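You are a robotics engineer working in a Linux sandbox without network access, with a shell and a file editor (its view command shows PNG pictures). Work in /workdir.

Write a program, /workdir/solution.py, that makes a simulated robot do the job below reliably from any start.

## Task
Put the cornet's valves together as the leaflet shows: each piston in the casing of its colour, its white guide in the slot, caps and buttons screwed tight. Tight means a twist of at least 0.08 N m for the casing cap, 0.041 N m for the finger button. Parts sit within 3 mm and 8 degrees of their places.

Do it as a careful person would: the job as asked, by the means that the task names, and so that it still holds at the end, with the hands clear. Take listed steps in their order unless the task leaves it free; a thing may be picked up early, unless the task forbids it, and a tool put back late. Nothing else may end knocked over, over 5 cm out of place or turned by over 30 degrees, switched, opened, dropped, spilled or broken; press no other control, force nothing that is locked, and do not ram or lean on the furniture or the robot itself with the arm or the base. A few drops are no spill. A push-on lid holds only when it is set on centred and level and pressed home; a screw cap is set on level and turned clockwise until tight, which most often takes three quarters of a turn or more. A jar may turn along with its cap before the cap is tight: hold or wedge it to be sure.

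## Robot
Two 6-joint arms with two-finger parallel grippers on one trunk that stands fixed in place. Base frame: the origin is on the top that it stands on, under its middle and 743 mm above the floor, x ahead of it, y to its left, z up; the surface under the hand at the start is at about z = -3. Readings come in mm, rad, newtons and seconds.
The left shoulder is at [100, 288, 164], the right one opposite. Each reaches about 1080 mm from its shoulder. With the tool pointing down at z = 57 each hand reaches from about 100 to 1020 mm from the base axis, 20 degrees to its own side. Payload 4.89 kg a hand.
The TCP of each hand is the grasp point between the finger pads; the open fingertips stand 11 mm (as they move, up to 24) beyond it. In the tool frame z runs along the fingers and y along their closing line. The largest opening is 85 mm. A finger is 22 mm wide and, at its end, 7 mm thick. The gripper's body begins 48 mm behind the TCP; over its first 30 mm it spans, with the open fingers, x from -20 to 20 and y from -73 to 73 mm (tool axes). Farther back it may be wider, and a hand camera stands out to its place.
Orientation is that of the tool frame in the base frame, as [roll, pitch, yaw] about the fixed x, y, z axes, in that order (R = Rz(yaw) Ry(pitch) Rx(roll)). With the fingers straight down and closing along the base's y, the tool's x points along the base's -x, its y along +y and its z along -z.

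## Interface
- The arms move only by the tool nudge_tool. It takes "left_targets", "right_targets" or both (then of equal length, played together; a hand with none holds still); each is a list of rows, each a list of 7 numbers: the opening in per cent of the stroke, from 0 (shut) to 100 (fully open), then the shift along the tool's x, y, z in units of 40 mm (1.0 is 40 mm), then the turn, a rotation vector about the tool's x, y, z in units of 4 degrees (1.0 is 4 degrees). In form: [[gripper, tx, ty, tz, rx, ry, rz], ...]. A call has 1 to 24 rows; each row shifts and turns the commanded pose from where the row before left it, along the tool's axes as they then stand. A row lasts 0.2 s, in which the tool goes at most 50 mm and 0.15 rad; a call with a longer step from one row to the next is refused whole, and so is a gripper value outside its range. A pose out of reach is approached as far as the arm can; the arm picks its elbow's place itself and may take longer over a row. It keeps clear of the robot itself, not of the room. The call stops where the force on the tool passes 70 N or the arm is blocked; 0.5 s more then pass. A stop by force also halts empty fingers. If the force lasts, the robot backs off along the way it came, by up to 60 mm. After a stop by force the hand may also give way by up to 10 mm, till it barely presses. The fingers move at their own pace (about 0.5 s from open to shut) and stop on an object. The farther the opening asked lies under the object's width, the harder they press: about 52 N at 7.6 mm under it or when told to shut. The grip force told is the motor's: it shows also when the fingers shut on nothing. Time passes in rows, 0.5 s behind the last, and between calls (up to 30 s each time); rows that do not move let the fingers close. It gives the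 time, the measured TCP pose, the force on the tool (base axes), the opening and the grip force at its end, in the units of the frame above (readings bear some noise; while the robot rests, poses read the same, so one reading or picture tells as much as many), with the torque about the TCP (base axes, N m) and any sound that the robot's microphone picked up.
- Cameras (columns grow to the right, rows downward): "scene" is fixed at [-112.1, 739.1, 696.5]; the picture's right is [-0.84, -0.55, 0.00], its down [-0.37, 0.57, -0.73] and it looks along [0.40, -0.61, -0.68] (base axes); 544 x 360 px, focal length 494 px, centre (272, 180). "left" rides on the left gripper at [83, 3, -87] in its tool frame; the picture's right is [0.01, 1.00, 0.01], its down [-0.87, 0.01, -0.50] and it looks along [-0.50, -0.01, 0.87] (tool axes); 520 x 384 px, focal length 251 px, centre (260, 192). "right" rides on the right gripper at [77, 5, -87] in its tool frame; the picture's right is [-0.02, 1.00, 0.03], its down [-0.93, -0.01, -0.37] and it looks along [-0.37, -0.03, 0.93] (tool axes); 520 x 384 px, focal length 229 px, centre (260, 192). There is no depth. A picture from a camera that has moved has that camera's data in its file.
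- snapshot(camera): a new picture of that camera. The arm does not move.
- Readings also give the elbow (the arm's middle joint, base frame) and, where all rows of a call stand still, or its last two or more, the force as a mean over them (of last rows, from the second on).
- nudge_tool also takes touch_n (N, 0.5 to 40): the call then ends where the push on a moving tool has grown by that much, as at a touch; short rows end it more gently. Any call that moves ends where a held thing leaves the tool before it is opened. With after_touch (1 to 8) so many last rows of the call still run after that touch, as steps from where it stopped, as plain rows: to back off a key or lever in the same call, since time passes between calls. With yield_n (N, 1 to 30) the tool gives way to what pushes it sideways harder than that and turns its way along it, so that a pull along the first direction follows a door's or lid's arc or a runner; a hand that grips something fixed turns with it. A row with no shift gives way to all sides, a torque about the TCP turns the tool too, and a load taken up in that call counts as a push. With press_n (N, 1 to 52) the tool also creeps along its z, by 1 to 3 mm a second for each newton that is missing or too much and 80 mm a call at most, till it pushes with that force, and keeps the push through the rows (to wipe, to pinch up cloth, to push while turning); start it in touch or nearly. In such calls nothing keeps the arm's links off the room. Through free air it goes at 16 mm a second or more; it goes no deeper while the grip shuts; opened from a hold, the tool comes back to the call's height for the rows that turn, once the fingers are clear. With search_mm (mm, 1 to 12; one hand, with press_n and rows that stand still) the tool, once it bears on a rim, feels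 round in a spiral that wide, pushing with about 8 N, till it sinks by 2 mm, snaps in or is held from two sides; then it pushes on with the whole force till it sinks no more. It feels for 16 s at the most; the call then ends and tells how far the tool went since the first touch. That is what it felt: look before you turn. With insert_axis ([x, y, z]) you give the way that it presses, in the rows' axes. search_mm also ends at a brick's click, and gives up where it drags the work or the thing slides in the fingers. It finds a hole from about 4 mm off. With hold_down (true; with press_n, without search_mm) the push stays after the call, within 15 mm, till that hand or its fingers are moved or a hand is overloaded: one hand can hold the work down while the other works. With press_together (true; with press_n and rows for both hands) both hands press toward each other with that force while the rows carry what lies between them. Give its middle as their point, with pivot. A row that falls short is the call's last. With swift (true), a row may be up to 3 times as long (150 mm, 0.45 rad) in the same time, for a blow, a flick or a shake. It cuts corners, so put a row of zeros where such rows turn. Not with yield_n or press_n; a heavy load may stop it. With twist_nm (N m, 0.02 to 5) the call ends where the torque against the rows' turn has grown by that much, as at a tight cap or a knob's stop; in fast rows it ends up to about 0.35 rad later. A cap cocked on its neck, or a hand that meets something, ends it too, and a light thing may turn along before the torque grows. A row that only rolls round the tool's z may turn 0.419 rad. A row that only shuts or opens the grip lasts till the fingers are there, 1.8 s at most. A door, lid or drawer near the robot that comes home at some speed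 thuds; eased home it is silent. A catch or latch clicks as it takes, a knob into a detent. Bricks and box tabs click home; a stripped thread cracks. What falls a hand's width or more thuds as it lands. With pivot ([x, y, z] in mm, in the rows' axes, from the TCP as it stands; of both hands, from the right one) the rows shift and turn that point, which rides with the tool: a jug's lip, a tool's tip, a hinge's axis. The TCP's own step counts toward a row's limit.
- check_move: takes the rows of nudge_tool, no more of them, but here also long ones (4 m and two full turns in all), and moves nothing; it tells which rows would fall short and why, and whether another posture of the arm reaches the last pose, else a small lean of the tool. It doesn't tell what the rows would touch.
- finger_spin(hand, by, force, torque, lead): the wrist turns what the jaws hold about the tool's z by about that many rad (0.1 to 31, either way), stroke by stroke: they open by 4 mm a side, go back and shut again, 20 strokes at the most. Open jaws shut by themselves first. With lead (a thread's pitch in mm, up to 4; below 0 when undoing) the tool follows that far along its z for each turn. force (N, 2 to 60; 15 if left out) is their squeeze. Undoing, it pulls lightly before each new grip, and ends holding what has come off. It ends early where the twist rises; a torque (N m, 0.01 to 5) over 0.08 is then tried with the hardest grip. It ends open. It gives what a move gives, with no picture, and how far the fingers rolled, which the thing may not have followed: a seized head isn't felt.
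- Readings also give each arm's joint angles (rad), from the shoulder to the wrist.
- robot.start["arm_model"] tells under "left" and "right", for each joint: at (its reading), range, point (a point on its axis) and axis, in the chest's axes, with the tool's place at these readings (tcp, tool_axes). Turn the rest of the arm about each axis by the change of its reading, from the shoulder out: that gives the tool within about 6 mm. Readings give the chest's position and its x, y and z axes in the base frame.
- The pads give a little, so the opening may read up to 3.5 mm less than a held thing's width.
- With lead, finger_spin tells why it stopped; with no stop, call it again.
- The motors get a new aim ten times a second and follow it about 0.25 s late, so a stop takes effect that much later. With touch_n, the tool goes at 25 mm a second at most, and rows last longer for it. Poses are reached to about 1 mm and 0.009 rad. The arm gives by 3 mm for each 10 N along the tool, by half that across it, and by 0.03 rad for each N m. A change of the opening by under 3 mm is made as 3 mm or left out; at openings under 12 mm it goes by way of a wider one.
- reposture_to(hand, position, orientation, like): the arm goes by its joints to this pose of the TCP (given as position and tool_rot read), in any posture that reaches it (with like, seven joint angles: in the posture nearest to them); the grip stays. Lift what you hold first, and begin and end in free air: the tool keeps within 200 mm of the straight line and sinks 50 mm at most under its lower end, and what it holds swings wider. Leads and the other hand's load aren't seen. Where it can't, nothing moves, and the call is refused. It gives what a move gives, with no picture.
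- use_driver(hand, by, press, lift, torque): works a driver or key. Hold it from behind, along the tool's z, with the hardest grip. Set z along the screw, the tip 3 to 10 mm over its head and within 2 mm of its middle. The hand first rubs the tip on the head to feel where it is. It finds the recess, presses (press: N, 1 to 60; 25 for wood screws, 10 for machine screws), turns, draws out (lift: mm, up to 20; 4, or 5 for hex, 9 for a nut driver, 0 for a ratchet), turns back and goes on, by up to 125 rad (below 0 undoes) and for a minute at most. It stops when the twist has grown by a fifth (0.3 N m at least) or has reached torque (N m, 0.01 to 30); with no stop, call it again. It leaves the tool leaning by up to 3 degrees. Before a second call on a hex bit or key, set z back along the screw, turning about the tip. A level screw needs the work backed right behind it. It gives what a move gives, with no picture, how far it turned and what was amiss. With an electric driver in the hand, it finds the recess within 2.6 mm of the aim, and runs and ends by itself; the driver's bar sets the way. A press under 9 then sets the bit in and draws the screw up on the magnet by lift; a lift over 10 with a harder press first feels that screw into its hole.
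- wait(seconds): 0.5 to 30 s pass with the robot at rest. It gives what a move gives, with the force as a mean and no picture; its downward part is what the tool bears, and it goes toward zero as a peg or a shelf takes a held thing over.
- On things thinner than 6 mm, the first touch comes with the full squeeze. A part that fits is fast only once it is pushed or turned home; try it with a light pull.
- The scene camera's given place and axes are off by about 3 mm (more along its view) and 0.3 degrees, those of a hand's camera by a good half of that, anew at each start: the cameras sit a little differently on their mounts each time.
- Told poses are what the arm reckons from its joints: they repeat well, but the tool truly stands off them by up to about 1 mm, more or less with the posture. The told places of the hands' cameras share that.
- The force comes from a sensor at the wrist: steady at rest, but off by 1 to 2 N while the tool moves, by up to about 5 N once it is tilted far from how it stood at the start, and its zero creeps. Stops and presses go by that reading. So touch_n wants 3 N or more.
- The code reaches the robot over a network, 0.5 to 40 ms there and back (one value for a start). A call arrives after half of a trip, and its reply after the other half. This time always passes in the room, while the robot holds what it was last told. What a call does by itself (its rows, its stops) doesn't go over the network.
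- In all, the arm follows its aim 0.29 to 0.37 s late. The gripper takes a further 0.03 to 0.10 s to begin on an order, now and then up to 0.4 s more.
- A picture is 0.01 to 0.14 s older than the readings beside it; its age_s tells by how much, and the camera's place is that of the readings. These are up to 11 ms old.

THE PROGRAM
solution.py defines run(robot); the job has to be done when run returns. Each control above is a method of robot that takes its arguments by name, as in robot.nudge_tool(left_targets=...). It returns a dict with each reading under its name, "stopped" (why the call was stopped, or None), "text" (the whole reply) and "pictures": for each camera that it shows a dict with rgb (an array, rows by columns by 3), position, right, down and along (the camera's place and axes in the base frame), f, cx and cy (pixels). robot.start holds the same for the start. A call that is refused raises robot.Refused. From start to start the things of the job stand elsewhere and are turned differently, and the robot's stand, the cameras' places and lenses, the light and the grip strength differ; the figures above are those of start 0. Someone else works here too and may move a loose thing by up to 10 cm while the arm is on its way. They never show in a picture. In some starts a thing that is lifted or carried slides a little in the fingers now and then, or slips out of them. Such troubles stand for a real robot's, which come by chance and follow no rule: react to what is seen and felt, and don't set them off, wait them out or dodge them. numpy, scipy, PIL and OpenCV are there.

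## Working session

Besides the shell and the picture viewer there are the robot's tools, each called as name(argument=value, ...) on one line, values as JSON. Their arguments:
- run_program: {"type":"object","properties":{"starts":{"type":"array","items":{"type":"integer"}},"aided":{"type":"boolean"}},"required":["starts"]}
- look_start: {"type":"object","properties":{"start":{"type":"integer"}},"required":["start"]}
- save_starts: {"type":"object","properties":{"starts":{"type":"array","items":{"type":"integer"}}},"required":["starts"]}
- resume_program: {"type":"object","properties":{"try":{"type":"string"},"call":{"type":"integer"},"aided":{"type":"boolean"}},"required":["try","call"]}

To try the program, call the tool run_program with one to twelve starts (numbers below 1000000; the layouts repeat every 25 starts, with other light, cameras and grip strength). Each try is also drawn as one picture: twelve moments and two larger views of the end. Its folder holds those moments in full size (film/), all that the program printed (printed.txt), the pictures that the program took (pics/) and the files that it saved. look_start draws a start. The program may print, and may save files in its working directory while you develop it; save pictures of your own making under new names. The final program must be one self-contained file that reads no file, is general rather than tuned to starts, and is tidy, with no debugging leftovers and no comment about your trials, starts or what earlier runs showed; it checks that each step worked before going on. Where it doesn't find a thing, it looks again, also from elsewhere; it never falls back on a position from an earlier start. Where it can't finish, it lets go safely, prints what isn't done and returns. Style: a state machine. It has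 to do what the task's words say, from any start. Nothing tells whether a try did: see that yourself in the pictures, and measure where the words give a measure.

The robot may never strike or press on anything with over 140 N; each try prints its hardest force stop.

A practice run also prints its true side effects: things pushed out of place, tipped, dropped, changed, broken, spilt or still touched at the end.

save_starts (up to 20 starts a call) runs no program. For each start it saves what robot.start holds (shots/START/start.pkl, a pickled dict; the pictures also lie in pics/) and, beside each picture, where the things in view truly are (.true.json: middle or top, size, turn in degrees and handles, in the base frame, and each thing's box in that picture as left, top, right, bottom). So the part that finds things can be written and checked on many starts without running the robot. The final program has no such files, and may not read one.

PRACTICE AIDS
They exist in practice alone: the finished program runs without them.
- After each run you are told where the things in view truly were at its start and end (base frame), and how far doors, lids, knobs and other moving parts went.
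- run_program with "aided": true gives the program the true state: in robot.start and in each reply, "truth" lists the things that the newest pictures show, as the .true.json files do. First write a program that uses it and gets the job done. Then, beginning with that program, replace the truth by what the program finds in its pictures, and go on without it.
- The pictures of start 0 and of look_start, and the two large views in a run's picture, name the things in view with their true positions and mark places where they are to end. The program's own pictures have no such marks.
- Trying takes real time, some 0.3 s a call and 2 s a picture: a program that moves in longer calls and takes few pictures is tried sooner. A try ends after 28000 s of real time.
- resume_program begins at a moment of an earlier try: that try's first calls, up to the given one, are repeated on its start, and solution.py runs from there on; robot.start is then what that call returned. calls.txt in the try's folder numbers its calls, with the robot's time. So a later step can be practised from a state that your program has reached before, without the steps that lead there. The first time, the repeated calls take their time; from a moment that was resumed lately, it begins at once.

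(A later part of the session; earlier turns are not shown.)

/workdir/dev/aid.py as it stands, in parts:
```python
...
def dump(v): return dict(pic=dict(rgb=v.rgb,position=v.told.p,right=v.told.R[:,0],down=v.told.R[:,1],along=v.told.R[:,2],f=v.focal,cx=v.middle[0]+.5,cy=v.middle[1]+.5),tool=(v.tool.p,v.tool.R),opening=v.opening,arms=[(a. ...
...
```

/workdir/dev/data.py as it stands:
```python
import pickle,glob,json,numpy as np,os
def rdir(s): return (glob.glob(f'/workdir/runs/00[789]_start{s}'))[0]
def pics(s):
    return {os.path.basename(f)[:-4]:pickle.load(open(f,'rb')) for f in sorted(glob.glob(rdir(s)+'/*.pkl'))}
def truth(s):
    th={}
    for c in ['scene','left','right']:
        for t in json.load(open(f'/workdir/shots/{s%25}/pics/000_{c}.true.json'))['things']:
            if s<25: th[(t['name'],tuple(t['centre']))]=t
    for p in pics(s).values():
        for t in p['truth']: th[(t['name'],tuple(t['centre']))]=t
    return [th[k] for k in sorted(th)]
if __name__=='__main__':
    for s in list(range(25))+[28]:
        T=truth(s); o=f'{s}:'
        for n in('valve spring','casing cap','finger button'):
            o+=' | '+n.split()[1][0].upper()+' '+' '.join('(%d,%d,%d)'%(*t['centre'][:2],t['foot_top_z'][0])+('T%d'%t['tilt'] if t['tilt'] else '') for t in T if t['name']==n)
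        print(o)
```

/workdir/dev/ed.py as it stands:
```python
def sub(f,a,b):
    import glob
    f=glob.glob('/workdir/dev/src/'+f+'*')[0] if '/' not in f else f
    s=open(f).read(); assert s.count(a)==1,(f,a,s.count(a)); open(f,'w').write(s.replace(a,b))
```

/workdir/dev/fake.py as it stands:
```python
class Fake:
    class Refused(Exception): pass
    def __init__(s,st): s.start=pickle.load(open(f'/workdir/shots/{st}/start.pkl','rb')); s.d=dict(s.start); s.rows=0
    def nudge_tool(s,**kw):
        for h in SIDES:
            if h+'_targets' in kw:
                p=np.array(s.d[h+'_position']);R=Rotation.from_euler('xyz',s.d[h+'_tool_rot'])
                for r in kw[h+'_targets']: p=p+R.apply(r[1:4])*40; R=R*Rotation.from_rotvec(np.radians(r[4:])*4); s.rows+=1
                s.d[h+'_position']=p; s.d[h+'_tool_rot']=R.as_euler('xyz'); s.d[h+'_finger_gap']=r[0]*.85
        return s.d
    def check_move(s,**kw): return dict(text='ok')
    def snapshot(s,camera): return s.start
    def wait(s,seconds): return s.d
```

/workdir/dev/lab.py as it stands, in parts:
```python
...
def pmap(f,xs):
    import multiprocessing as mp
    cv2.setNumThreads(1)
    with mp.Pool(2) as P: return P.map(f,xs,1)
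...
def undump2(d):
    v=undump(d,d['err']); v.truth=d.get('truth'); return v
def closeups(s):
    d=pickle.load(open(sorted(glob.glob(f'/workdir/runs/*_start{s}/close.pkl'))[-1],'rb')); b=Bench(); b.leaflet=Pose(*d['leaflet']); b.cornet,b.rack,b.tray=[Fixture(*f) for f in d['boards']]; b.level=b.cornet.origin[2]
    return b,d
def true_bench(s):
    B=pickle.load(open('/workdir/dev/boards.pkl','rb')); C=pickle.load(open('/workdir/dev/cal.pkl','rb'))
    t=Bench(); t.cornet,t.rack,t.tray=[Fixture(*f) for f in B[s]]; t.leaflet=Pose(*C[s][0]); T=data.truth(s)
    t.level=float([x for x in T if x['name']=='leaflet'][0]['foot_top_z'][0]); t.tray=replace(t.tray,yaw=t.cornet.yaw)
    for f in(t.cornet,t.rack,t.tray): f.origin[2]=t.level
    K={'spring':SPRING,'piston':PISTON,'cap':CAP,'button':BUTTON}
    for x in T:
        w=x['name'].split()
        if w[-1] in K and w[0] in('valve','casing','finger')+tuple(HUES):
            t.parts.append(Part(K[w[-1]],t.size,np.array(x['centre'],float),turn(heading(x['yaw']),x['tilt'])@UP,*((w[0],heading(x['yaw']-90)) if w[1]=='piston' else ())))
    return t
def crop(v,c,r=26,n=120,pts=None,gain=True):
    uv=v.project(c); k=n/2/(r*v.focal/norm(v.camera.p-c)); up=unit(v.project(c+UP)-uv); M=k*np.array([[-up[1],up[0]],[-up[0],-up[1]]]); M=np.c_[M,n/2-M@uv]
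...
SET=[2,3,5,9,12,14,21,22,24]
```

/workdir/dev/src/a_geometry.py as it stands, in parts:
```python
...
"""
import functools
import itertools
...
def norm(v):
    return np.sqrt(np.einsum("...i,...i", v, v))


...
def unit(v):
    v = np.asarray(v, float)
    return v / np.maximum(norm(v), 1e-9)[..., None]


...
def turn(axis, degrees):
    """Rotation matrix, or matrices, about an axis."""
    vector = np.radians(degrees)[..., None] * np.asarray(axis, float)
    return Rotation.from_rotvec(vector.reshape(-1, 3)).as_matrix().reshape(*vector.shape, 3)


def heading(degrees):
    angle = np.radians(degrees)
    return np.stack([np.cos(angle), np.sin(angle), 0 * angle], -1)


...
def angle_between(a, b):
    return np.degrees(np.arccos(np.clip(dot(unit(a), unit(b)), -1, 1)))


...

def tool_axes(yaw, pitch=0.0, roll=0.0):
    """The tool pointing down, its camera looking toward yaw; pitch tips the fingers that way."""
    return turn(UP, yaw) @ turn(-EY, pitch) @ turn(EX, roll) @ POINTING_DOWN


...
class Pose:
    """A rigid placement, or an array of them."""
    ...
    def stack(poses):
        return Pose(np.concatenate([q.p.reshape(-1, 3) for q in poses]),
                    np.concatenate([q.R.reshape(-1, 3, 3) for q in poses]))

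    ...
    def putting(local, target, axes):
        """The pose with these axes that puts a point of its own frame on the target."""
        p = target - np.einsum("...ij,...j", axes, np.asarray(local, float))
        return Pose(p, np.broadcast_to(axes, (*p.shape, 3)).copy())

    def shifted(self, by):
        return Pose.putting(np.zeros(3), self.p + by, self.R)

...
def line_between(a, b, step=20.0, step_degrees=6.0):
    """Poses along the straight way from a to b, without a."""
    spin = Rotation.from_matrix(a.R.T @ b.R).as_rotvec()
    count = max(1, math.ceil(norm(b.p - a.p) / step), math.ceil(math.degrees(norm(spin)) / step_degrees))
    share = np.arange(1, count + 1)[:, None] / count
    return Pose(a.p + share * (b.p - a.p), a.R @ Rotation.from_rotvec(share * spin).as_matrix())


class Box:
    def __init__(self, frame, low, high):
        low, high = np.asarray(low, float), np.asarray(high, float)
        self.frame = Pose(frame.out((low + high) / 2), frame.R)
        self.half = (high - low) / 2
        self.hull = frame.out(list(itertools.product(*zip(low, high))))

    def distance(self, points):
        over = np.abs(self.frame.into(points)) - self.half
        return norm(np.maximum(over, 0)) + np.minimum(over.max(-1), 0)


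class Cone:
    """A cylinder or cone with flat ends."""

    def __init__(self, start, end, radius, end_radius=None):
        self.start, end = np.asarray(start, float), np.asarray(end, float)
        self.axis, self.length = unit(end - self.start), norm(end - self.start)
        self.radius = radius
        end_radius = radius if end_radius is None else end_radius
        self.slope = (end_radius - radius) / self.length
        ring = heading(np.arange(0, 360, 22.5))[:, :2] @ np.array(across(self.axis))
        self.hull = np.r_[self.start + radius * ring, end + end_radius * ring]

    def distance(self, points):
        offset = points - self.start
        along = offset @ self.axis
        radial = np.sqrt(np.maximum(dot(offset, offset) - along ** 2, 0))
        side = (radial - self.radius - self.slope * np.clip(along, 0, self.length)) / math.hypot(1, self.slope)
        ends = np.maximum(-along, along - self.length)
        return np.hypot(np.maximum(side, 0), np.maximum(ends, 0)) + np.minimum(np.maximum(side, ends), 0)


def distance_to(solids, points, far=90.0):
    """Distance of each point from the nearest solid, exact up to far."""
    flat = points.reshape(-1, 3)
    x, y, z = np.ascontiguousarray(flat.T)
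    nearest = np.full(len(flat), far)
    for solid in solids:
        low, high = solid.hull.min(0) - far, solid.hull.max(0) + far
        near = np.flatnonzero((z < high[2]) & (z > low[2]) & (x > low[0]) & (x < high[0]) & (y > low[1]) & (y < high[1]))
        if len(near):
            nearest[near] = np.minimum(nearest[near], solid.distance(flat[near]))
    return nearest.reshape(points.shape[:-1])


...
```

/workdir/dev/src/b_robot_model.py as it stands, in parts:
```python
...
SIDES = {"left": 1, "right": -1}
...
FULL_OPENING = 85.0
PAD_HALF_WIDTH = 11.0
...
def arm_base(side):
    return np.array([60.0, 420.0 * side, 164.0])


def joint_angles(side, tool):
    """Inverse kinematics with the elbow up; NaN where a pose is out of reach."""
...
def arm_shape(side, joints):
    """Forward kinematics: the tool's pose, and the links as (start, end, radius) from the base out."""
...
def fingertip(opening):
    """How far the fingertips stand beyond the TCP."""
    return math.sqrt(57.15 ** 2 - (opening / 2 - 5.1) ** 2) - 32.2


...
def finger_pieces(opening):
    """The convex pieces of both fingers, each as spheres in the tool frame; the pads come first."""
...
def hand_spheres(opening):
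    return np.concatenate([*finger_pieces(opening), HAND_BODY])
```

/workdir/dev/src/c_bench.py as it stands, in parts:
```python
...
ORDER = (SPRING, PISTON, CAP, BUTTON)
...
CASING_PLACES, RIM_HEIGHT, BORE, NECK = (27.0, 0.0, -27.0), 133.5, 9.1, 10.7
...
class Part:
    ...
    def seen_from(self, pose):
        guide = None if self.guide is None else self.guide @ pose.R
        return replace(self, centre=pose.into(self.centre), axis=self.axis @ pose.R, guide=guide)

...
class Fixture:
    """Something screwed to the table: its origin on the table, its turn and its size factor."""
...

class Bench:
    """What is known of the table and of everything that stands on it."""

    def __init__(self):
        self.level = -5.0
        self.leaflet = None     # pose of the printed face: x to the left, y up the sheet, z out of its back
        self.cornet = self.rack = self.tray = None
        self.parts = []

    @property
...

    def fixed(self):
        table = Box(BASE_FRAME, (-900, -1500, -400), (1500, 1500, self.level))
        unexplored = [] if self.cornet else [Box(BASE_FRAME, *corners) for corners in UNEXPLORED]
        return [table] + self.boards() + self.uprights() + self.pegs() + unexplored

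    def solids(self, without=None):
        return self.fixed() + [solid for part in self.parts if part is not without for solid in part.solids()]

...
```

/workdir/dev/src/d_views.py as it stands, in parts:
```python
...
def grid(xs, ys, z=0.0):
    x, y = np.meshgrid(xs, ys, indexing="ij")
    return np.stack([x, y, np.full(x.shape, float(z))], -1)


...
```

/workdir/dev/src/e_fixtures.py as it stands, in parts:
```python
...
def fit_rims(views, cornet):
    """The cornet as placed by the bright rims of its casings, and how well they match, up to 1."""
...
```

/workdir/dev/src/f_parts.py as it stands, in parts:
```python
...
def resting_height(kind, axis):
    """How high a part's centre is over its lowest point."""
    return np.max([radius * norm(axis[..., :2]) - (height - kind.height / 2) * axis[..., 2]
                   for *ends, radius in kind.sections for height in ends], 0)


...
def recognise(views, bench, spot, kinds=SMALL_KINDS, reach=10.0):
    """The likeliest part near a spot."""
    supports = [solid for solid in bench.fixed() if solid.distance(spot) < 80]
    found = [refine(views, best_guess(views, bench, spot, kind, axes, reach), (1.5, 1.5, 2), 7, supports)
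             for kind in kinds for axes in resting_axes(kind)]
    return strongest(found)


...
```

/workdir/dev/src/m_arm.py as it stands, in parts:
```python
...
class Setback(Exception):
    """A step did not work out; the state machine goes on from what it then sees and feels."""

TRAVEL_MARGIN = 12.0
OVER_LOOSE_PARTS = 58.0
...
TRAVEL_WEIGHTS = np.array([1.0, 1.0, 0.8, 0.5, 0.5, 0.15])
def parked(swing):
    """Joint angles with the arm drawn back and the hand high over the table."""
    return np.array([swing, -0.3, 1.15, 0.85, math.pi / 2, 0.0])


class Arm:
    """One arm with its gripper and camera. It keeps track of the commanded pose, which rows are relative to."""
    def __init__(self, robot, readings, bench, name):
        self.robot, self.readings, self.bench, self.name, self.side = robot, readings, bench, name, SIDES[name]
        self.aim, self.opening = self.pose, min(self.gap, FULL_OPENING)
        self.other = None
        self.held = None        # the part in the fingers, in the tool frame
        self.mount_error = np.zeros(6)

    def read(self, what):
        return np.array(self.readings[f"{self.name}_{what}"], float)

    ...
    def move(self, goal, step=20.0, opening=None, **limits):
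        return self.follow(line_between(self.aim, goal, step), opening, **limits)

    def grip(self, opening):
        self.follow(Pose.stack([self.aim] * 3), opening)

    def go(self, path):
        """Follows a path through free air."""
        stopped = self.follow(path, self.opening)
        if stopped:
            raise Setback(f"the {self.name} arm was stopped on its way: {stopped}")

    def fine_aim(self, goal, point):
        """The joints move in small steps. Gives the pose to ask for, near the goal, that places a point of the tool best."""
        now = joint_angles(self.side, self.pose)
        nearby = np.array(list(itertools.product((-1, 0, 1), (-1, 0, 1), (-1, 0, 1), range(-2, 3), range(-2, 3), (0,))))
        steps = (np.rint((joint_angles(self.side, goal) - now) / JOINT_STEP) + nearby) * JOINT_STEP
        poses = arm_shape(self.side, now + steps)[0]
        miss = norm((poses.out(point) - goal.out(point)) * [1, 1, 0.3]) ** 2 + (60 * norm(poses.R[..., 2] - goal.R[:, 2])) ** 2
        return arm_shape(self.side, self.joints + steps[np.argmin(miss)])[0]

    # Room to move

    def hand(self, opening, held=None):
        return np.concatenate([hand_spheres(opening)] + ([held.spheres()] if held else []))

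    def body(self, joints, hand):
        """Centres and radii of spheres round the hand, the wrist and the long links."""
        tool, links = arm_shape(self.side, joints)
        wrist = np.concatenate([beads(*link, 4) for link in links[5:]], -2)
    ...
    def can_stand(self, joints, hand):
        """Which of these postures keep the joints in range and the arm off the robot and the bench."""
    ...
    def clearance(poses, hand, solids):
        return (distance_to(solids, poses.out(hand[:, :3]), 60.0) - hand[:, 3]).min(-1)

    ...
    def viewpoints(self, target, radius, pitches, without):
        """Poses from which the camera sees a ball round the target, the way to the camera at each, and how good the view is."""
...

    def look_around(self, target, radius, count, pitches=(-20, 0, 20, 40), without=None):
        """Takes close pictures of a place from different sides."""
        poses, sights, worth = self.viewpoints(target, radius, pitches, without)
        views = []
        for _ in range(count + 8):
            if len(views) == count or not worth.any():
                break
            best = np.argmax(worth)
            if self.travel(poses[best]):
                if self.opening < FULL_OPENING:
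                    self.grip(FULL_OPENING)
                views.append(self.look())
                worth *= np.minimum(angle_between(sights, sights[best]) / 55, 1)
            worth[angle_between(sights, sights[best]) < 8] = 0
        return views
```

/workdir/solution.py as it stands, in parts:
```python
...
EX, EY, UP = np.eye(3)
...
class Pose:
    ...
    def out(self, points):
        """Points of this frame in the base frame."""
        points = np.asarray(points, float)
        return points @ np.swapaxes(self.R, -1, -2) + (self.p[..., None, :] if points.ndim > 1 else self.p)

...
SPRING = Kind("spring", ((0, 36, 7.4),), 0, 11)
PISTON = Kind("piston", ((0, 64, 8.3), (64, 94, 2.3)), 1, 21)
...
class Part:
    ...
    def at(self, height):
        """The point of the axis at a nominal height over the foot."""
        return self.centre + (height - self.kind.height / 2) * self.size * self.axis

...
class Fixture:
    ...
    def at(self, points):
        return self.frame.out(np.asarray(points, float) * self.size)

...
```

```bash
cd /workdir && export OMP_NUM_THREADS=1 && python3 - <<'E'
import sys; sys.path.insert(0,'dev')
from ed import sub
sub('a_','import functools','import enum\nimport functools')
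sub('a_','''def tool_axes(''','''def axes_round(axis, way):
    """Axes whose z is the axis and whose x is turned toward the way."""
    side = unit(np.cross(axis, way))
    return np.stack([np.cross(side, axis), side, axis + 0 * side], -1)


def tool_axes(''')
sub('c_','''class Bench:''','''@dataclass(eq=False)
class Valve:
    place: float            # along the cornet
    colour: str
    parts: list = field(default_factory=list)

    @property
    def lacks(self):
        return ORDER[len(self.parts):]


class Bench:''')
sub('c_','''        self.parts = []
''','''        self.parts = []         # the loose ones, and guesses at them
        self.valves = []
''')
sub('c_','''        return self.fixed() + [solid for part in self.parts if part is not without for solid in part.solids()]''','''        parts = [part for part in self.parts if part.strength > CONVINCING and part is not without]
        parts += [part for valve in self.valves for part in valve.parts]
        return self.fixed() + [solid for part in parts for solid in part.solids()]''')
sub('c_','HUES =','CONVINCING = 9.0\nHUES =')
s=open('dev/src/m_arm.py').read()
a=s.index('    def fine_aim'); b=s.index('    # Room to move')
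s=s[:a]+'''    def feel(self, goal, push=5.0, step=5.0):
        """Moves toward the goal till the push grows by that many newtons. Tells whether it touched something."""
        stopped = self.move(goal, step, touch_n=push)
        self.check_hold()
        if stopped and "asked" not in stopped:
            raise Setback(f"the {self.name} arm was stopped: {stopped}")
        return bool(stopped)

    def close_on(self, part):
        """Shuts the fingers. Tells whether something as wide as the part is between them."""
        self.grip(max(part.width - SQUEEZE, 0))
        return self.grips(part)

    def grips(self, part):
        return abs(self.gap - part.width) < 2.2

    def check_hold(self):
        if self.held and not self.grips(self.held):
            raise Setback(f"the {self.held.kind.name} has left the fingers")

    def let_go(self, opening):
        self.held = None
        self.grip(opening)

'''+s[b:]
open('dev/src/m_arm.py','w').write(s)
sub('m_','''            raise Setback(f"the {self.name} arm was stopped on its way: {stopped}")
''','''            raise Setback(f"the {self.name} arm was stopped on its way: {stopped}")
        self.check_hold()
''')
sub('m_','TRAVEL_MARGIN = 12.0','SQUEEZE = 4.5                # how far under a part\'s width the fingers are told to close\nTRAVEL_MARGIN = 12.0')
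sub('m_','''        self.mount_error = np.zeros(6)
''','''        self.mount_error = np.zeros(6)
        self.cornet = None      # where this arm's own camera sees it
''')
sub('m_','''pitches=(-20, 0, 20, 40), without=None):
        """Takes close pictures of a place from different sides."""
        poses, sights, worth = self.viewpoints(target, radius, pitches, without)
''','''pitches=(-20, 0, 20, 40), without=None, side=None):
        """Takes close pictures of a place from different sides, or from as near as it can to one side."""
        poses, sights, worth = self.viewpoints(target, radius, pitches, without)
        if side is not None:
            worth *= np.exp(-(angle_between(sights, side) / 30) ** 2)
''')
E
cat > dev/src/n_plans.py <<'E'


# --------------------------------------------------------------- planning how to take and put a part

ALL_ROUND = np.arange(0, 360, 15)
OVER_THE_VALVES = 50.0


@dataclass(frozen=True)
class Visit:
    """A pose at which the fingers close or open, and the free pose from which a straight move leads to it."""
    pose: Pose
    hover: Pose
    opening: float


@functools.cache
def holds(kind, size):
    """Ways for a part to sit between the pads, in the tool frame; the square and central ones come first."""
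    tip, usual, ranked = fingertip(Part(kind, size, np.zeros(3)).width), kind.bite * size / 2, []
    for lean, ahead, back in itertools.product(range(-170, 181, 10), (0, -2, 2, -4, 4, -7, 7), (usual, 6.5, 2.6)):
        axis, pinch = turn(EY, lean) @ -UP, np.array([ahead, 0, tip - back])
        hold = Part(kind, size, pinch - (kind.height - kind.bite) / 2 * size * axis, axis)
        ranked.append((abs(lean) + 3 * abs(ahead) + 3 * abs(back - usual), hold))
    return [hold for _, hold in sorted(ranked, key=lambda entry: entry[0])]


def placings(hold, centre, axis, ways):
    """Tool poses that give a held part this centre and axis and turn its guide, or else the closing line, these ways."""
    mark = EY if hold.guide is None else hold.guide
    return Pose.putting(hold.centre, centre, axes_round(axis, ways) @ axes_round(hold.axis, mark).T)


def working_hand(width, opening):
    """The room that the hand needs to close on a part; all but the pads get a margin."""
    spheres = np.concatenate([*finger_pieces(width), hand_spheres(opening)])
    return spheres + np.outer(spheres[:, 3] > 0, (0, 0, 0, 2))


def visits(arm, poses, hold, solids, rise, spares=(14, 8)):
    """Those of the poses at which the hand has room to close or open round the part, the handiest first."""
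    poses = poses[poses.R[:, 2, 2] < -0.45]
    for opening in (max(hold.width + spare, 13) for spare in spares):
        hand = working_hand(hold.width, opening)
        gaps = distance_to(solids, poses.out(hand[:, :3]), 55.0) - hand[:, 3]
        free = gaps.min(-1) > 1
        joints = joint_angles(arm.side, poses[free])
        if np.isnan(joints).any(-1).all():
            continue
        effort = np.log(1 + np.exp(-gaps[free] / 4).sum(-1)) + 0.5 * norm((joints - parked(0.6)) * TRAVEL_WEIGHTS)
        order = np.argsort(effort)
        for pose in poses[free][order][arm.can_stand(joints[order], hand)]:
            overhangs = [solid for solid in solids if solid.hull[:, 2].min() > pose.out(hold.top)[2]]
            for way in (UP, -pose.R[:, 2]):
                path = line_between(pose, pose.shifted(rise * way), 6)
                if (abs(way @ pose.R[:, 1]) < 0.1 and arm.clearance(path, hand, solids).min() > 1
                        and arm.clearance(path, hold.spheres(), overhangs).min() > 1
                        and arm.can_stand(joint_angles(arm.side, path[-1:]), hand)[0]):
                    yield Visit(pose, path[-1], opening)
                    break
                if hold.kind is PISTON:     # it comes out of a hole
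                    break
        poses = poses[~free]


def fittings(arm, hold, valve, solids):
    """Visits that put a held part on its seat in the valve. A spring is only led into the bore."""
    kind, cornet = hold.kind, arm.cornet
    if kind.twist and hold.tilt < 172:
        return
    spins = np.array([180] if kind is PISTON else [0, 180] if kind.twist else ALL_ROUND)
    for foot in (-20, -13, -7) if kind is SPRING else (kind.seat,):
        poses = placings(hold, cornet.at((0, valve.place, foot + kind.height / 2)), UP, heading(cornet.yaw + spins))
        for visit in visits(arm, poses, hold, solids, (OVER_THE_VALVES - foot) * hold.size, (6,)):
            if norm((visit.hover.p - visit.pose.p)[:2]) < 0.1:
                yield visit


def free_spots(arm, without=None):
    """Empty places on the table where this arm can work from straight above."""
    bench = arm.bench
    spots = grid(np.arange(140, 520, 20), np.arange(-440, 441, 20), bench.level).reshape(-1, 3)
    spots = spots[arm.can_stand(joint_angles(arm.side, Pose.putting(30 * UP, spots, tool_axes(0))), hand_spheres(FULL_OPENING))]
    room = distance_to(bench.solids(without)[1:], spots + 10 * UP, 70.0)
    worth = room - np.abs(norm((spots - arm_base(arm.side))[:, :2]) - 480) / 10
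    chosen = []
    for spot in spots[np.argsort(-np.where(room > 35, worth, -np.inf))][:np.count_nonzero(room > 35)]:
        if len(chosen) < 3 and all(norm(spot - other) > 90 for other in chosen):
            chosen.append(spot)
    return chosen


STANCES = [(tilt, drop) for tilt in (0, 90, 180) for drop in (0, 1.5, 3, 4.5)]     # for setting down, the best first


def restings(arm, hold, stance, spots, solids):
    """Visits that set a held part down on one of the spots: with that tilt, and that high over the table."""
    tilt, drop = stance
    closings = heading(ALL_ROUND)
    axes = turn(closings, -tilt * np.sign(hold.axis[0] or 1)) @ UP
    for spot in spots:
        centres = spot + np.outer(resting_height(hold.kind, axes) * hold.size + drop, UP)
        poses = placings(replace(hold, guide=None), centres, axes, closings)
        if arm.clearance(poses[0], working_hand(hold.width, hold.width + 8), solids[:1]) > 1:
            yield from visits(arm, poses, hold, solids, 45)


def grasps(arms, part, valve):
    """Arms and visits that take a part: first so that it can be fitted at once, then so that it can be stood up."""
    solids = arms[0].bench.solids(part)
    closings = turn(part.axis, ALL_ROUND) @ unit(np.cross(part.axis, UP) + 1e-6 * EY)
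    takes = []
    for hold, arm in itertools.product(holds(part.kind, part.size), arms):
        poses = placings(hold, part.centre, part.axis, closings)
        for number, visit in enumerate(visits(arm, poses, hold, solids, max(45, 0.9 * part.kind.height * part.axis[2]))):
            if number == 0:
                takes.append((arm, hold, visit))
            if any(fittings(arm, part.seen_from(visit.pose), valve, solids)):
                yield arm, visit
            elif part.guide is None:
                break
    spots = {arm: free_spots(arm, part) for arm in arms}
    for stance, (arm, hold, visit) in itertools.product(STANCES, takes):
        if any(restings(arm, hold, stance, spots[arm], solids)):
            yield arm, visit
E
cat > dev/t_plan.py <<'E'
exec(open('dev/lab.py').read()); exec(open('dev/fake.py').read())
def one(s):
    b=true_bench(s); r=Fake(0); rd=dict(r.start); L,R=[Arm(r,rd,b,n) for n in SIDES]; L.other,R.other=R,L; L.cornet=R.cornet=b.cornet
    for a in (L,R): a.aim=arm_shape(a.side,parked(.3))[0]
    b.valves=[Valve(y,c) for y,c in zip(CASING_PLACES,HUES)]; o='%d:'%s
    for kind in ORDER:
        for i,p in enumerate([p for p in b.parts if p.kind is kind]):
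            v=[v for v in b.valves if v.colour==p.colour][0] if kind is PISTON else b.valves[i]; t0=time.time()
            g=next(grasps((L,R) if p.centre[1]>0 else (R,L),p,v),None)
            if g is None: o+=' %s!!NONE%s'%(kind.name[0],p.centre)
            else:
                a,vi=g; h=p.seen_from(vi.pose); so=b.solids(p); d=any(fittings(a,h,v,so))
                o+=' %s%s%s'%(kind.name[0],a.name[0].upper(),'' if h.tilt>179 and d and p.tilt<1 and norm(h.centre-holds(kind,b.size)[0].centre)<.1 else '[T%d lean%d pitch%d pinch%s%s]'%(p.tilt,180.5-h.tilt,angle_between(vi.pose.R[:,2],-UP)+.5,(h.at(kind.height-kind.bite/2)-fingertip(h.width)*UP)[::2].round(),'' if d else ' stage%s'%(next(st for st in STANCES if any(restings(a,h,st,free_spots(a,p),so))),)))
            if time.time()-t0>3: o+='(%ds)'%(time.time()-t0)
            b.parts.remove(p); v.parts.append(Part(kind,b.size,b.cornet.at((0,v.place,kind.seat+kind.height/2))))
    print(o)
pmap(one,[int(x) for x in sys.argv[1:]] or list(range(25)))
E
time python3 dev/t_plan.py
```

```text
0: sL[T0 lean0 pitch0 pinch[ 0. -6.] stage(0, 0)](26s) sL[T0 lean0 pitch0 pinch[ 0. -6.] stage(0, 0)](27s) sL[T0 lean0 pitch0 pinch[ 0. -6.] stage(0, 0)](28s) pR[T0 lean0 pitch0 pinch[  0. -11.] stage(0, 0)](68s) pR[T0 lean0 pitch0 pinch[  0. -11.] stage(0, 0)](90s) pR[T0 lean0 pitch0 pinch[  0. -11.] stage(0, 0)](72s) cL[T0 lean0 pitch0 pinch[ 0. -4.] stage(0, 0)](10s) cL[T0 lean0 pitch0 pinch[ 0. -4.] stage(0, 0)](10s) cL[T0 lean0 pitch0 pinch[ 0. -4.] stage(0, 0)](10s) bR[T0 lean10 pitch10 pinch[-0. -5.] stage(0, 0)](13s) bR[T0 lean0 pitch0 pinch[ 0. -5.] stage(0, 0)](14s) bR[T0 lean0 pitch0 pinch[ 0. -5.] stage(0, 0)](13s)
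Still running in the background as job /tmp/bash_jobs.1000/3c028922d283 (pid 5353).
```

```bash
kill -- -$(cat /tmp/bash_jobs.1000/3c028922d283/pid); cd /workdir && export OMP_NUM_THREADS=1 && python3 - <<'E'
import sys; sys.path.insert(0,'dev')
from ed import sub
sub('n_','cornet.at((0, valve.place, foot + kind.height / 2))','valve.at(cornet, foot + kind.height / 2)')
sub('c_','''        return ORDER[len(self.parts):]
''','''        return ORDER[len(self.parts):]

    def at(self, cornet, height):
        """The point of the casing's axis at a nominal height over its rim."""
        return cornet.at((0, self.place, RIM_HEIGHT + height))
''')
sub('a_','''    for solid in solids:
        low, high = solid.hull.min(0) - far, solid.hull.max(0) + far
        near = np.flatnonzero((z < high[2]) & (z > low[2]) & (x > low[0]) & (x < high[0]) & (y > low[1]) & (y < high[1]))
        if len(near):
            nearest[near] = np.minimum(nearest[near], solid.distance(flat[near]))
''','''    bounds = np.reshape([solid.bounds for solid in solids], (-1, 2, 3)) + [[-far], [far]]
    in_range = ((bounds[:, 0] < flat.max(0, initial=-np.inf)) & (bounds[:, 1] > flat.min(0, initial=np.inf))).all(-1)
    for solid, (low, high) in itertools.compress(zip(solids, bounds), in_range):
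        near = np.flatnonzero((z < high[2]) & (z > low[2]) & (x > low[0]) & (x < high[0]) & (y > low[1]) & (y < high[1]))
        if len(near):
            nearest[near] = np.minimum(nearest[near], solid.distance(flat[near]))
''')
sub('a_','''class Box:''','''class Solid:
    """A convex body, with the corners of its hull and the signed distance of points from it."""

    @functools.cached_property
    def bounds(self):
        return np.array([self.hull.min(0), self.hull.max(0)])


class Box(Solid):''')
sub('a_','class Cone:','class Cone(Solid):')
s=open('dev/src/c_bench.py').read()
s=s.replace('''        self.valves = []
''','''        self.valves = []
        self.fixed = self.fixed_things()
''').replace('def fixed(self):','def fixed_things(self):').replace('return self.fixed() +','return self.fixed +')
open('dev/src/c_bench.py','w').write(s)
sub('f_','bench.fixed()','bench.fixed')
sub('n_','solid.hull[:, 2].min()','solid.bounds[0, 2]')
sub('dev/t_plan.py','b.cornet.at((0,v.place,kind.seat+kind.height/2))','v.at(b.cornet,kind.seat+kind.height/2)')
sub('dev/lab.py','    return b,d','    b.fixed=b.fixed_things(); return b,d')
sub('dev/lab.py','    return t\n','    t.fixed=t.fixed_things(); return t\n')
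E
time timeout 500 python3 dev/t_plan.py
```

```text
1: sR sL sR pL pL pL cR cL[T0 lean0 pitch0 pinch[ 0. -3.]] cL bL bR[T0 lean10 pitch10 pinch[-0. -5.] stage(0, 0)](6s) bR
0: sL sL sL pR pR pR cL cL cL bR[T0 lean10 pitch10 pinch[-0. -5.] stage(0, 0)](6s) bR bR
2: sR sR sL pL pL pL cR cL cR bL[T90 lean80 pitch10 pinch[-0. -4.] stage(90, 0)](8s) bR bL
3: sL sR[T0 lean20 pitch20 pinch[-0. -6.]] sL pR pR pR cL cL cR bR b!!NONE[263.  24.   5.](6s) bR[T90 lean70 pitch20 pinch[-2. -5.] stage(90, 0)](5s)
4: sR sL sL pL pL pR cL[T0 lean10 pitch10 pinch[ 0. -3.] stage(0, 0)](6s) cR cR[T0 lean10 pitch10 pinch[-0. -3.] stage(0, 0)](5s) bL bR[T0 lean20 pitch20 pinch[-0. -4.] stage(0, 0)](6s) bR
6: sL sL sL pL pL pR cR cR cR bR bL[T0 lean20 pitch20 pinch[-0. -4.] stage(0, 0)](6s) bR
7: sR sL sL pL pL pR cL cR cR[T0 lean0 pitch0 pinch[-7. -3.]] bL bR bR
8: sL sR sL pL pL pL cR cR cL bL bL bR
5: sL sL sL pL pL pL cR cL c!!NONE[ 348. -218.    2.](6s) bR[T0 lean10 pitch10 pinch[ 4. -4.] stage(0, 0)](6s) bR[T0 lean10 pitch10 pinch[ 0. -4.] stage(0, 0)](5s) bR[T180 lean180 pitch0 pinch[-0. -3.] stage(180, 0)](4s)
9: sL sL sL pR pL pL cR cL cR bL[T90 lean60 pitch30 pinch[ 2. -3.] stage(0, 4.5)](6s) bL bR
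10: sR sL sL pL pL pL cL cL cR bL bR bR[T0 lean10 pitch10 pinch[ 0. -5.] stage(0, 0)](6s)
11: sR sL sL pL pL pR cL cL cR bL bL bR[T0 lean10 pitch10 pinch[-0. -5.] stage(0, 0)](6s)
13: sL sR sL[T0 lean10 pitch10 pinch[-0. -5.]] pL pL pL cR cL cR[T0 lean0 pitch0 pinch[-4. -3.]] bL bL bR
12: sL sR sL pL pL pR cL cR cR[T0 lean10 pitch10 pinch[-0. -3.] stage(0, 0)](5s) b!!NONE[ 155. -236.    0.](5s) bR bL
15: sR sL sL pL pL pL cR cR[T0 lean0 pitch0 pinch[ 4. -3.]] cR bR[T180 lean180 pitch0 pinch[-0. -3.] stage(180, 0)](6s) bL bR
14: sL sL sL pL pL pL c!!NONE[ 313. -237.    2.](6s) cR cR bL[T180 lean180 pitch0 pinch[-0. -3.] stage(180, 0)](5s) bR bR
17: sR sR sR pL pL pL cL cR cR bR bL[T0 lean10 pitch10 pinch[ 2. -4.] stage(0, 0)](8s) bR
18: sR sL sL pL pL pL cL cR cR bL bR bR
16: sR sR sR pL pL pL cR cR cR bL[T0 lean10 pitch10 pinch[-4. -3.] stage(0, 0)](6s) bL bL[T0 lean30 pitch30 pinch[ 2. -4.] stage(0, 0)](6s)
19: sL sL sL pL pL pL cL cR cL[T0 lean10 pitch10 pinch[ 0. -3.] stage(0, 0)](3s) bR[T0 lean0 pitch0 pinch[ 4. -4.]] bR bR
20: sL sL sL pL pL pL cL cR cR bL[T0 lean10 pitch10 pinch[-0. -4.] stage(0, 0)](7s) bL bR
21: sR sR sL pL pL pL cL cL cR b!!NONE[ 256. -210.    1.](7s) bL bR
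23: sL sL sR pL pL pL cR cR cR bL bR[T90 lean30 pitch60 pinch[-7. -3.] stage(0, 3)](6s) bL
22: sL sL sL pL pL pL cL[T0 lean20 pitch20 pinch[-4. -3.] stage(0, 0)](3s) cL cR[T24 lean30 pitch15 pinch[ 7. -4.] stage(0, 0)](5s) bL[T0 lean0 pitch0 pinch[ 0. -3.]] bL bR
24: sR[T90 lean90 pitch0 pinch[-0. -5.] stage(90, 0)](4s) sR sL pL pR pL cL[T26 lean80 pitch57 pinch[-7. -3.] stage(90, 0)](6s) cR cR bL b!!NONE[233. -52.  12.](8s) bR
real	1m57.901s
user	3m34.978s
sys	0m0.590s
```

```bash
cd /workdir && export OMP_NUM_THREADS=1 && python3 - <<'E'
import sys; sys.path.insert(0,'dev')
from ed import sub
s=open('dev/src/n_plans.py').read()
a=s.index('    tip, usual, ranked'); b=s.index('    return [hold for')
s=s[:a]+'''    low, high, radius = kind.sections[-1]
    tip, usual, ranked = fingertip(2 * radius * size), kind.bite * size / 2, []
    for lean, ahead, back in itertools.product(range(-170, 181, 10), (0, -2, 2, -4, 4, -7, 7, -9, 9), (usual, 6.5, 2.8, 1.6)):
        axis, pinch = turn(EY, lean) @ -UP, np.array([ahead, 0, tip - back])
        hold = Part(kind, size, pinch - (kind.height - kind.bite) / 2 * size * axis, axis)
        line = hold.at(np.arange(low, high, 0.25)[:, None])
        if np.count_nonzero((np.abs(line[:, 0]) < PAD_HALF_WIDTH) & (line[:, 2] < tip)) / 4 >= 6:
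            ranked.append((abs(lean) + 3 * abs(ahead) + 3 * abs(back - usual), hold))
'''+s[b:]
s=s.replace('STANCES = [(tilt, drop) for tilt in (0, 90, 180) for drop in (0, 1.5, 3, 4.5)]     # for setting down, the best first','STANCES = ((0, 0), (0, 1.5), (0, 3), (0, 4.5), (90, 0), (90, 2.5), (100, 2.5), (100, 5), (180, 0), (180, 3))   # the best first')
open('dev/src/n_plans.py','w').write(s)
sub('dev/t_plan.py','b=true_bench(s);','b=rec_bench(s);')
open('dev/lab.py','a').write('''def rec_bench(s):
    t=true_bench(s)
    if s not in SET: return t
    f=f'/workdir/dev/rec{s}.pkl'; b,d=closeups(s)
    if not os.path.exists(f):
        c,m=fit_rims([undump2(x) for x in d['casings']['left']],b.cornet); b.cornet=c; b.level=c.origin[2]; b.rack.origin[2]=b.tray.origin[2]=b.level; b.fixed=b.fixed_things()
        P=[recognise([undump2(x) for x in vs],b,np.array(x['centre'],float)) for x,vs in d['parts'] if 'piston' not in x['name']]
        pickle.dump(((c.origin,c.yaw,c.size),[(ORDER.index(p.kind),p.centre,p.axis,p.strength) for p in P]),open(f,'wb'))
    c,P=pickle.load(open(f,'rb')); b.cornet=Fixture(*c); b.level=c[0][2]; b.rack.origin[2]=b.tray.origin[2]=b.level; b.fixed=b.fixed_things()
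    b.parts=[Part(ORDER[k],b.size,c,a if abs(a[2])<.99 else np.sign(a[2])*UP) for k,c,a,st in P if st>5]+[p for p in t.parts if p.kind is PISTON]
    b.parts=[replace(p,axis=unit(p.axis*[1,1,0])) if abs(p.axis[2])<.15 else p for p in b.parts]
    return b
''')
E
time timeout 500 python3 dev/t_plan.py 2 3 5 9 12 14 15 21 22 24
```

```text
2: sL sR sR pL pL pL cL cR cR bL[T0 lean0 pitch0 pinch[-2. -4.]] bR bL[T90 lean30 pitch60 pinch[-4. -3.] stage(0, 1.5)](11s)
3: sL sL sR[T0 lean20 pitch20 pinch[-0. -6.]] pR pR pR cL cL bL[T90 lean70 pitch20 pinch[ 4. -3.] stage(90, 0)](9s) bR bR[T90 lean80 pitch10 pinch[ 0. -5.] stage(90, 0)](9s)
9: sL sL sL pR[T0 lean0 pitch0 pinch[  0. -10.]] pL[T0 lean0 pitch0 pinch[  0. -10.]] pL[T0 lean0 pitch0 pinch[  0. -10.]] cL cR cR bL bR bL[T90 lean70 pitch20 pinch[ 0. -3.] stage(90, 0)](11s)
5: sL sL sL pL[T0 lean0 pitch0 pinch[  0. -11.]] pL[T0 lean0 pitch0 pinch[  0. -11.]] pL[T0 lean0 pitch0 pinch[  0. -11.]] cR cR[T24 lean50 pitch27 pinch[ 7. -3.] stage(0, 0)](9s) cL bR[T0 lean0 pitch0 pinch[-9. -5.]] bR[T180 lean120 pitch60 pinch[-9. -2.] stage(100, 2.5)](5s) bR[T0 lean10 pitch10 pinch[ 4. -5.] stage(0, 0)](9s)
12: sL sL sR pL[T0 lean0 pitch0 pinch[  0. -11.]] pL[T0 lean0 pitch0 pinch[  0. -11.]] pR[T0 lean0 pitch0 pinch[  0. -11.]] cR[T0 lean10 pitch10 pinch[ 0. -3.] stage(0, 0)](7s) cR cL bR[T180 lean120 pitch60 pinch[-9. -3.] stage(100, 2.5)](8s) bR bL
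14: sL sL sL pL[T0 lean0 pitch0 pinch[  0. -10.]] pL[T0 lean0 pitch0 pinch[  0. -10.]] pL[T0 lean0 pitch0 pinch[  0. -10.]] cR[T24 lean50 pitch26 pinch[ 7. -3.] stage(0, 0)](9s) cR cR bR[T180 lean120 pitch60 pinch[-9. -2.] stage(100, 2.5)](7s) bR bR
15: sR sL sL pL pL pL cR cR[T0 lean0 pitch0 pinch[ 4. -3.]] cR bR[T180 lean120 pitch60 pinch[-9. -3.] stage(100, 2.5)](9s) bL bR
22: sL sL sL pL pL pL cL cR[T25 lean0 pitch25 pinch[-0. -4.]] cL[T0 lean20 pitch20 pinch[-7. -3.] stage(0, 0)](4s) bR bL bL[T0 lean0 pitch0 pinch[ 0. -3.]]
21: sL sR sR pL[T0 lean0 pitch0 pinch[  0. -11.]] pL[T0 lean0 pitch0 pinch[  0. -11.]] pL[T0 lean0 pitch0 pinch[  0. -11.]] cL cR cL bR bL b!!NONE[ 256.22 -210.23    0.45](9s)
24: sL sR[T90 lean90 pitch0 pinch[ 0. -5.] stage(90, 0)](6s) sR pL pR pL cR cR cL[T25 lean40 pitch21 pinch[ 7. -3.] stage(0, 0)](8s) bR bL b!!NONE[232.7  -51.79  11.3 ](12s)
real	2m8.923s
user	3m41.961s
sys	0m0.937s
```

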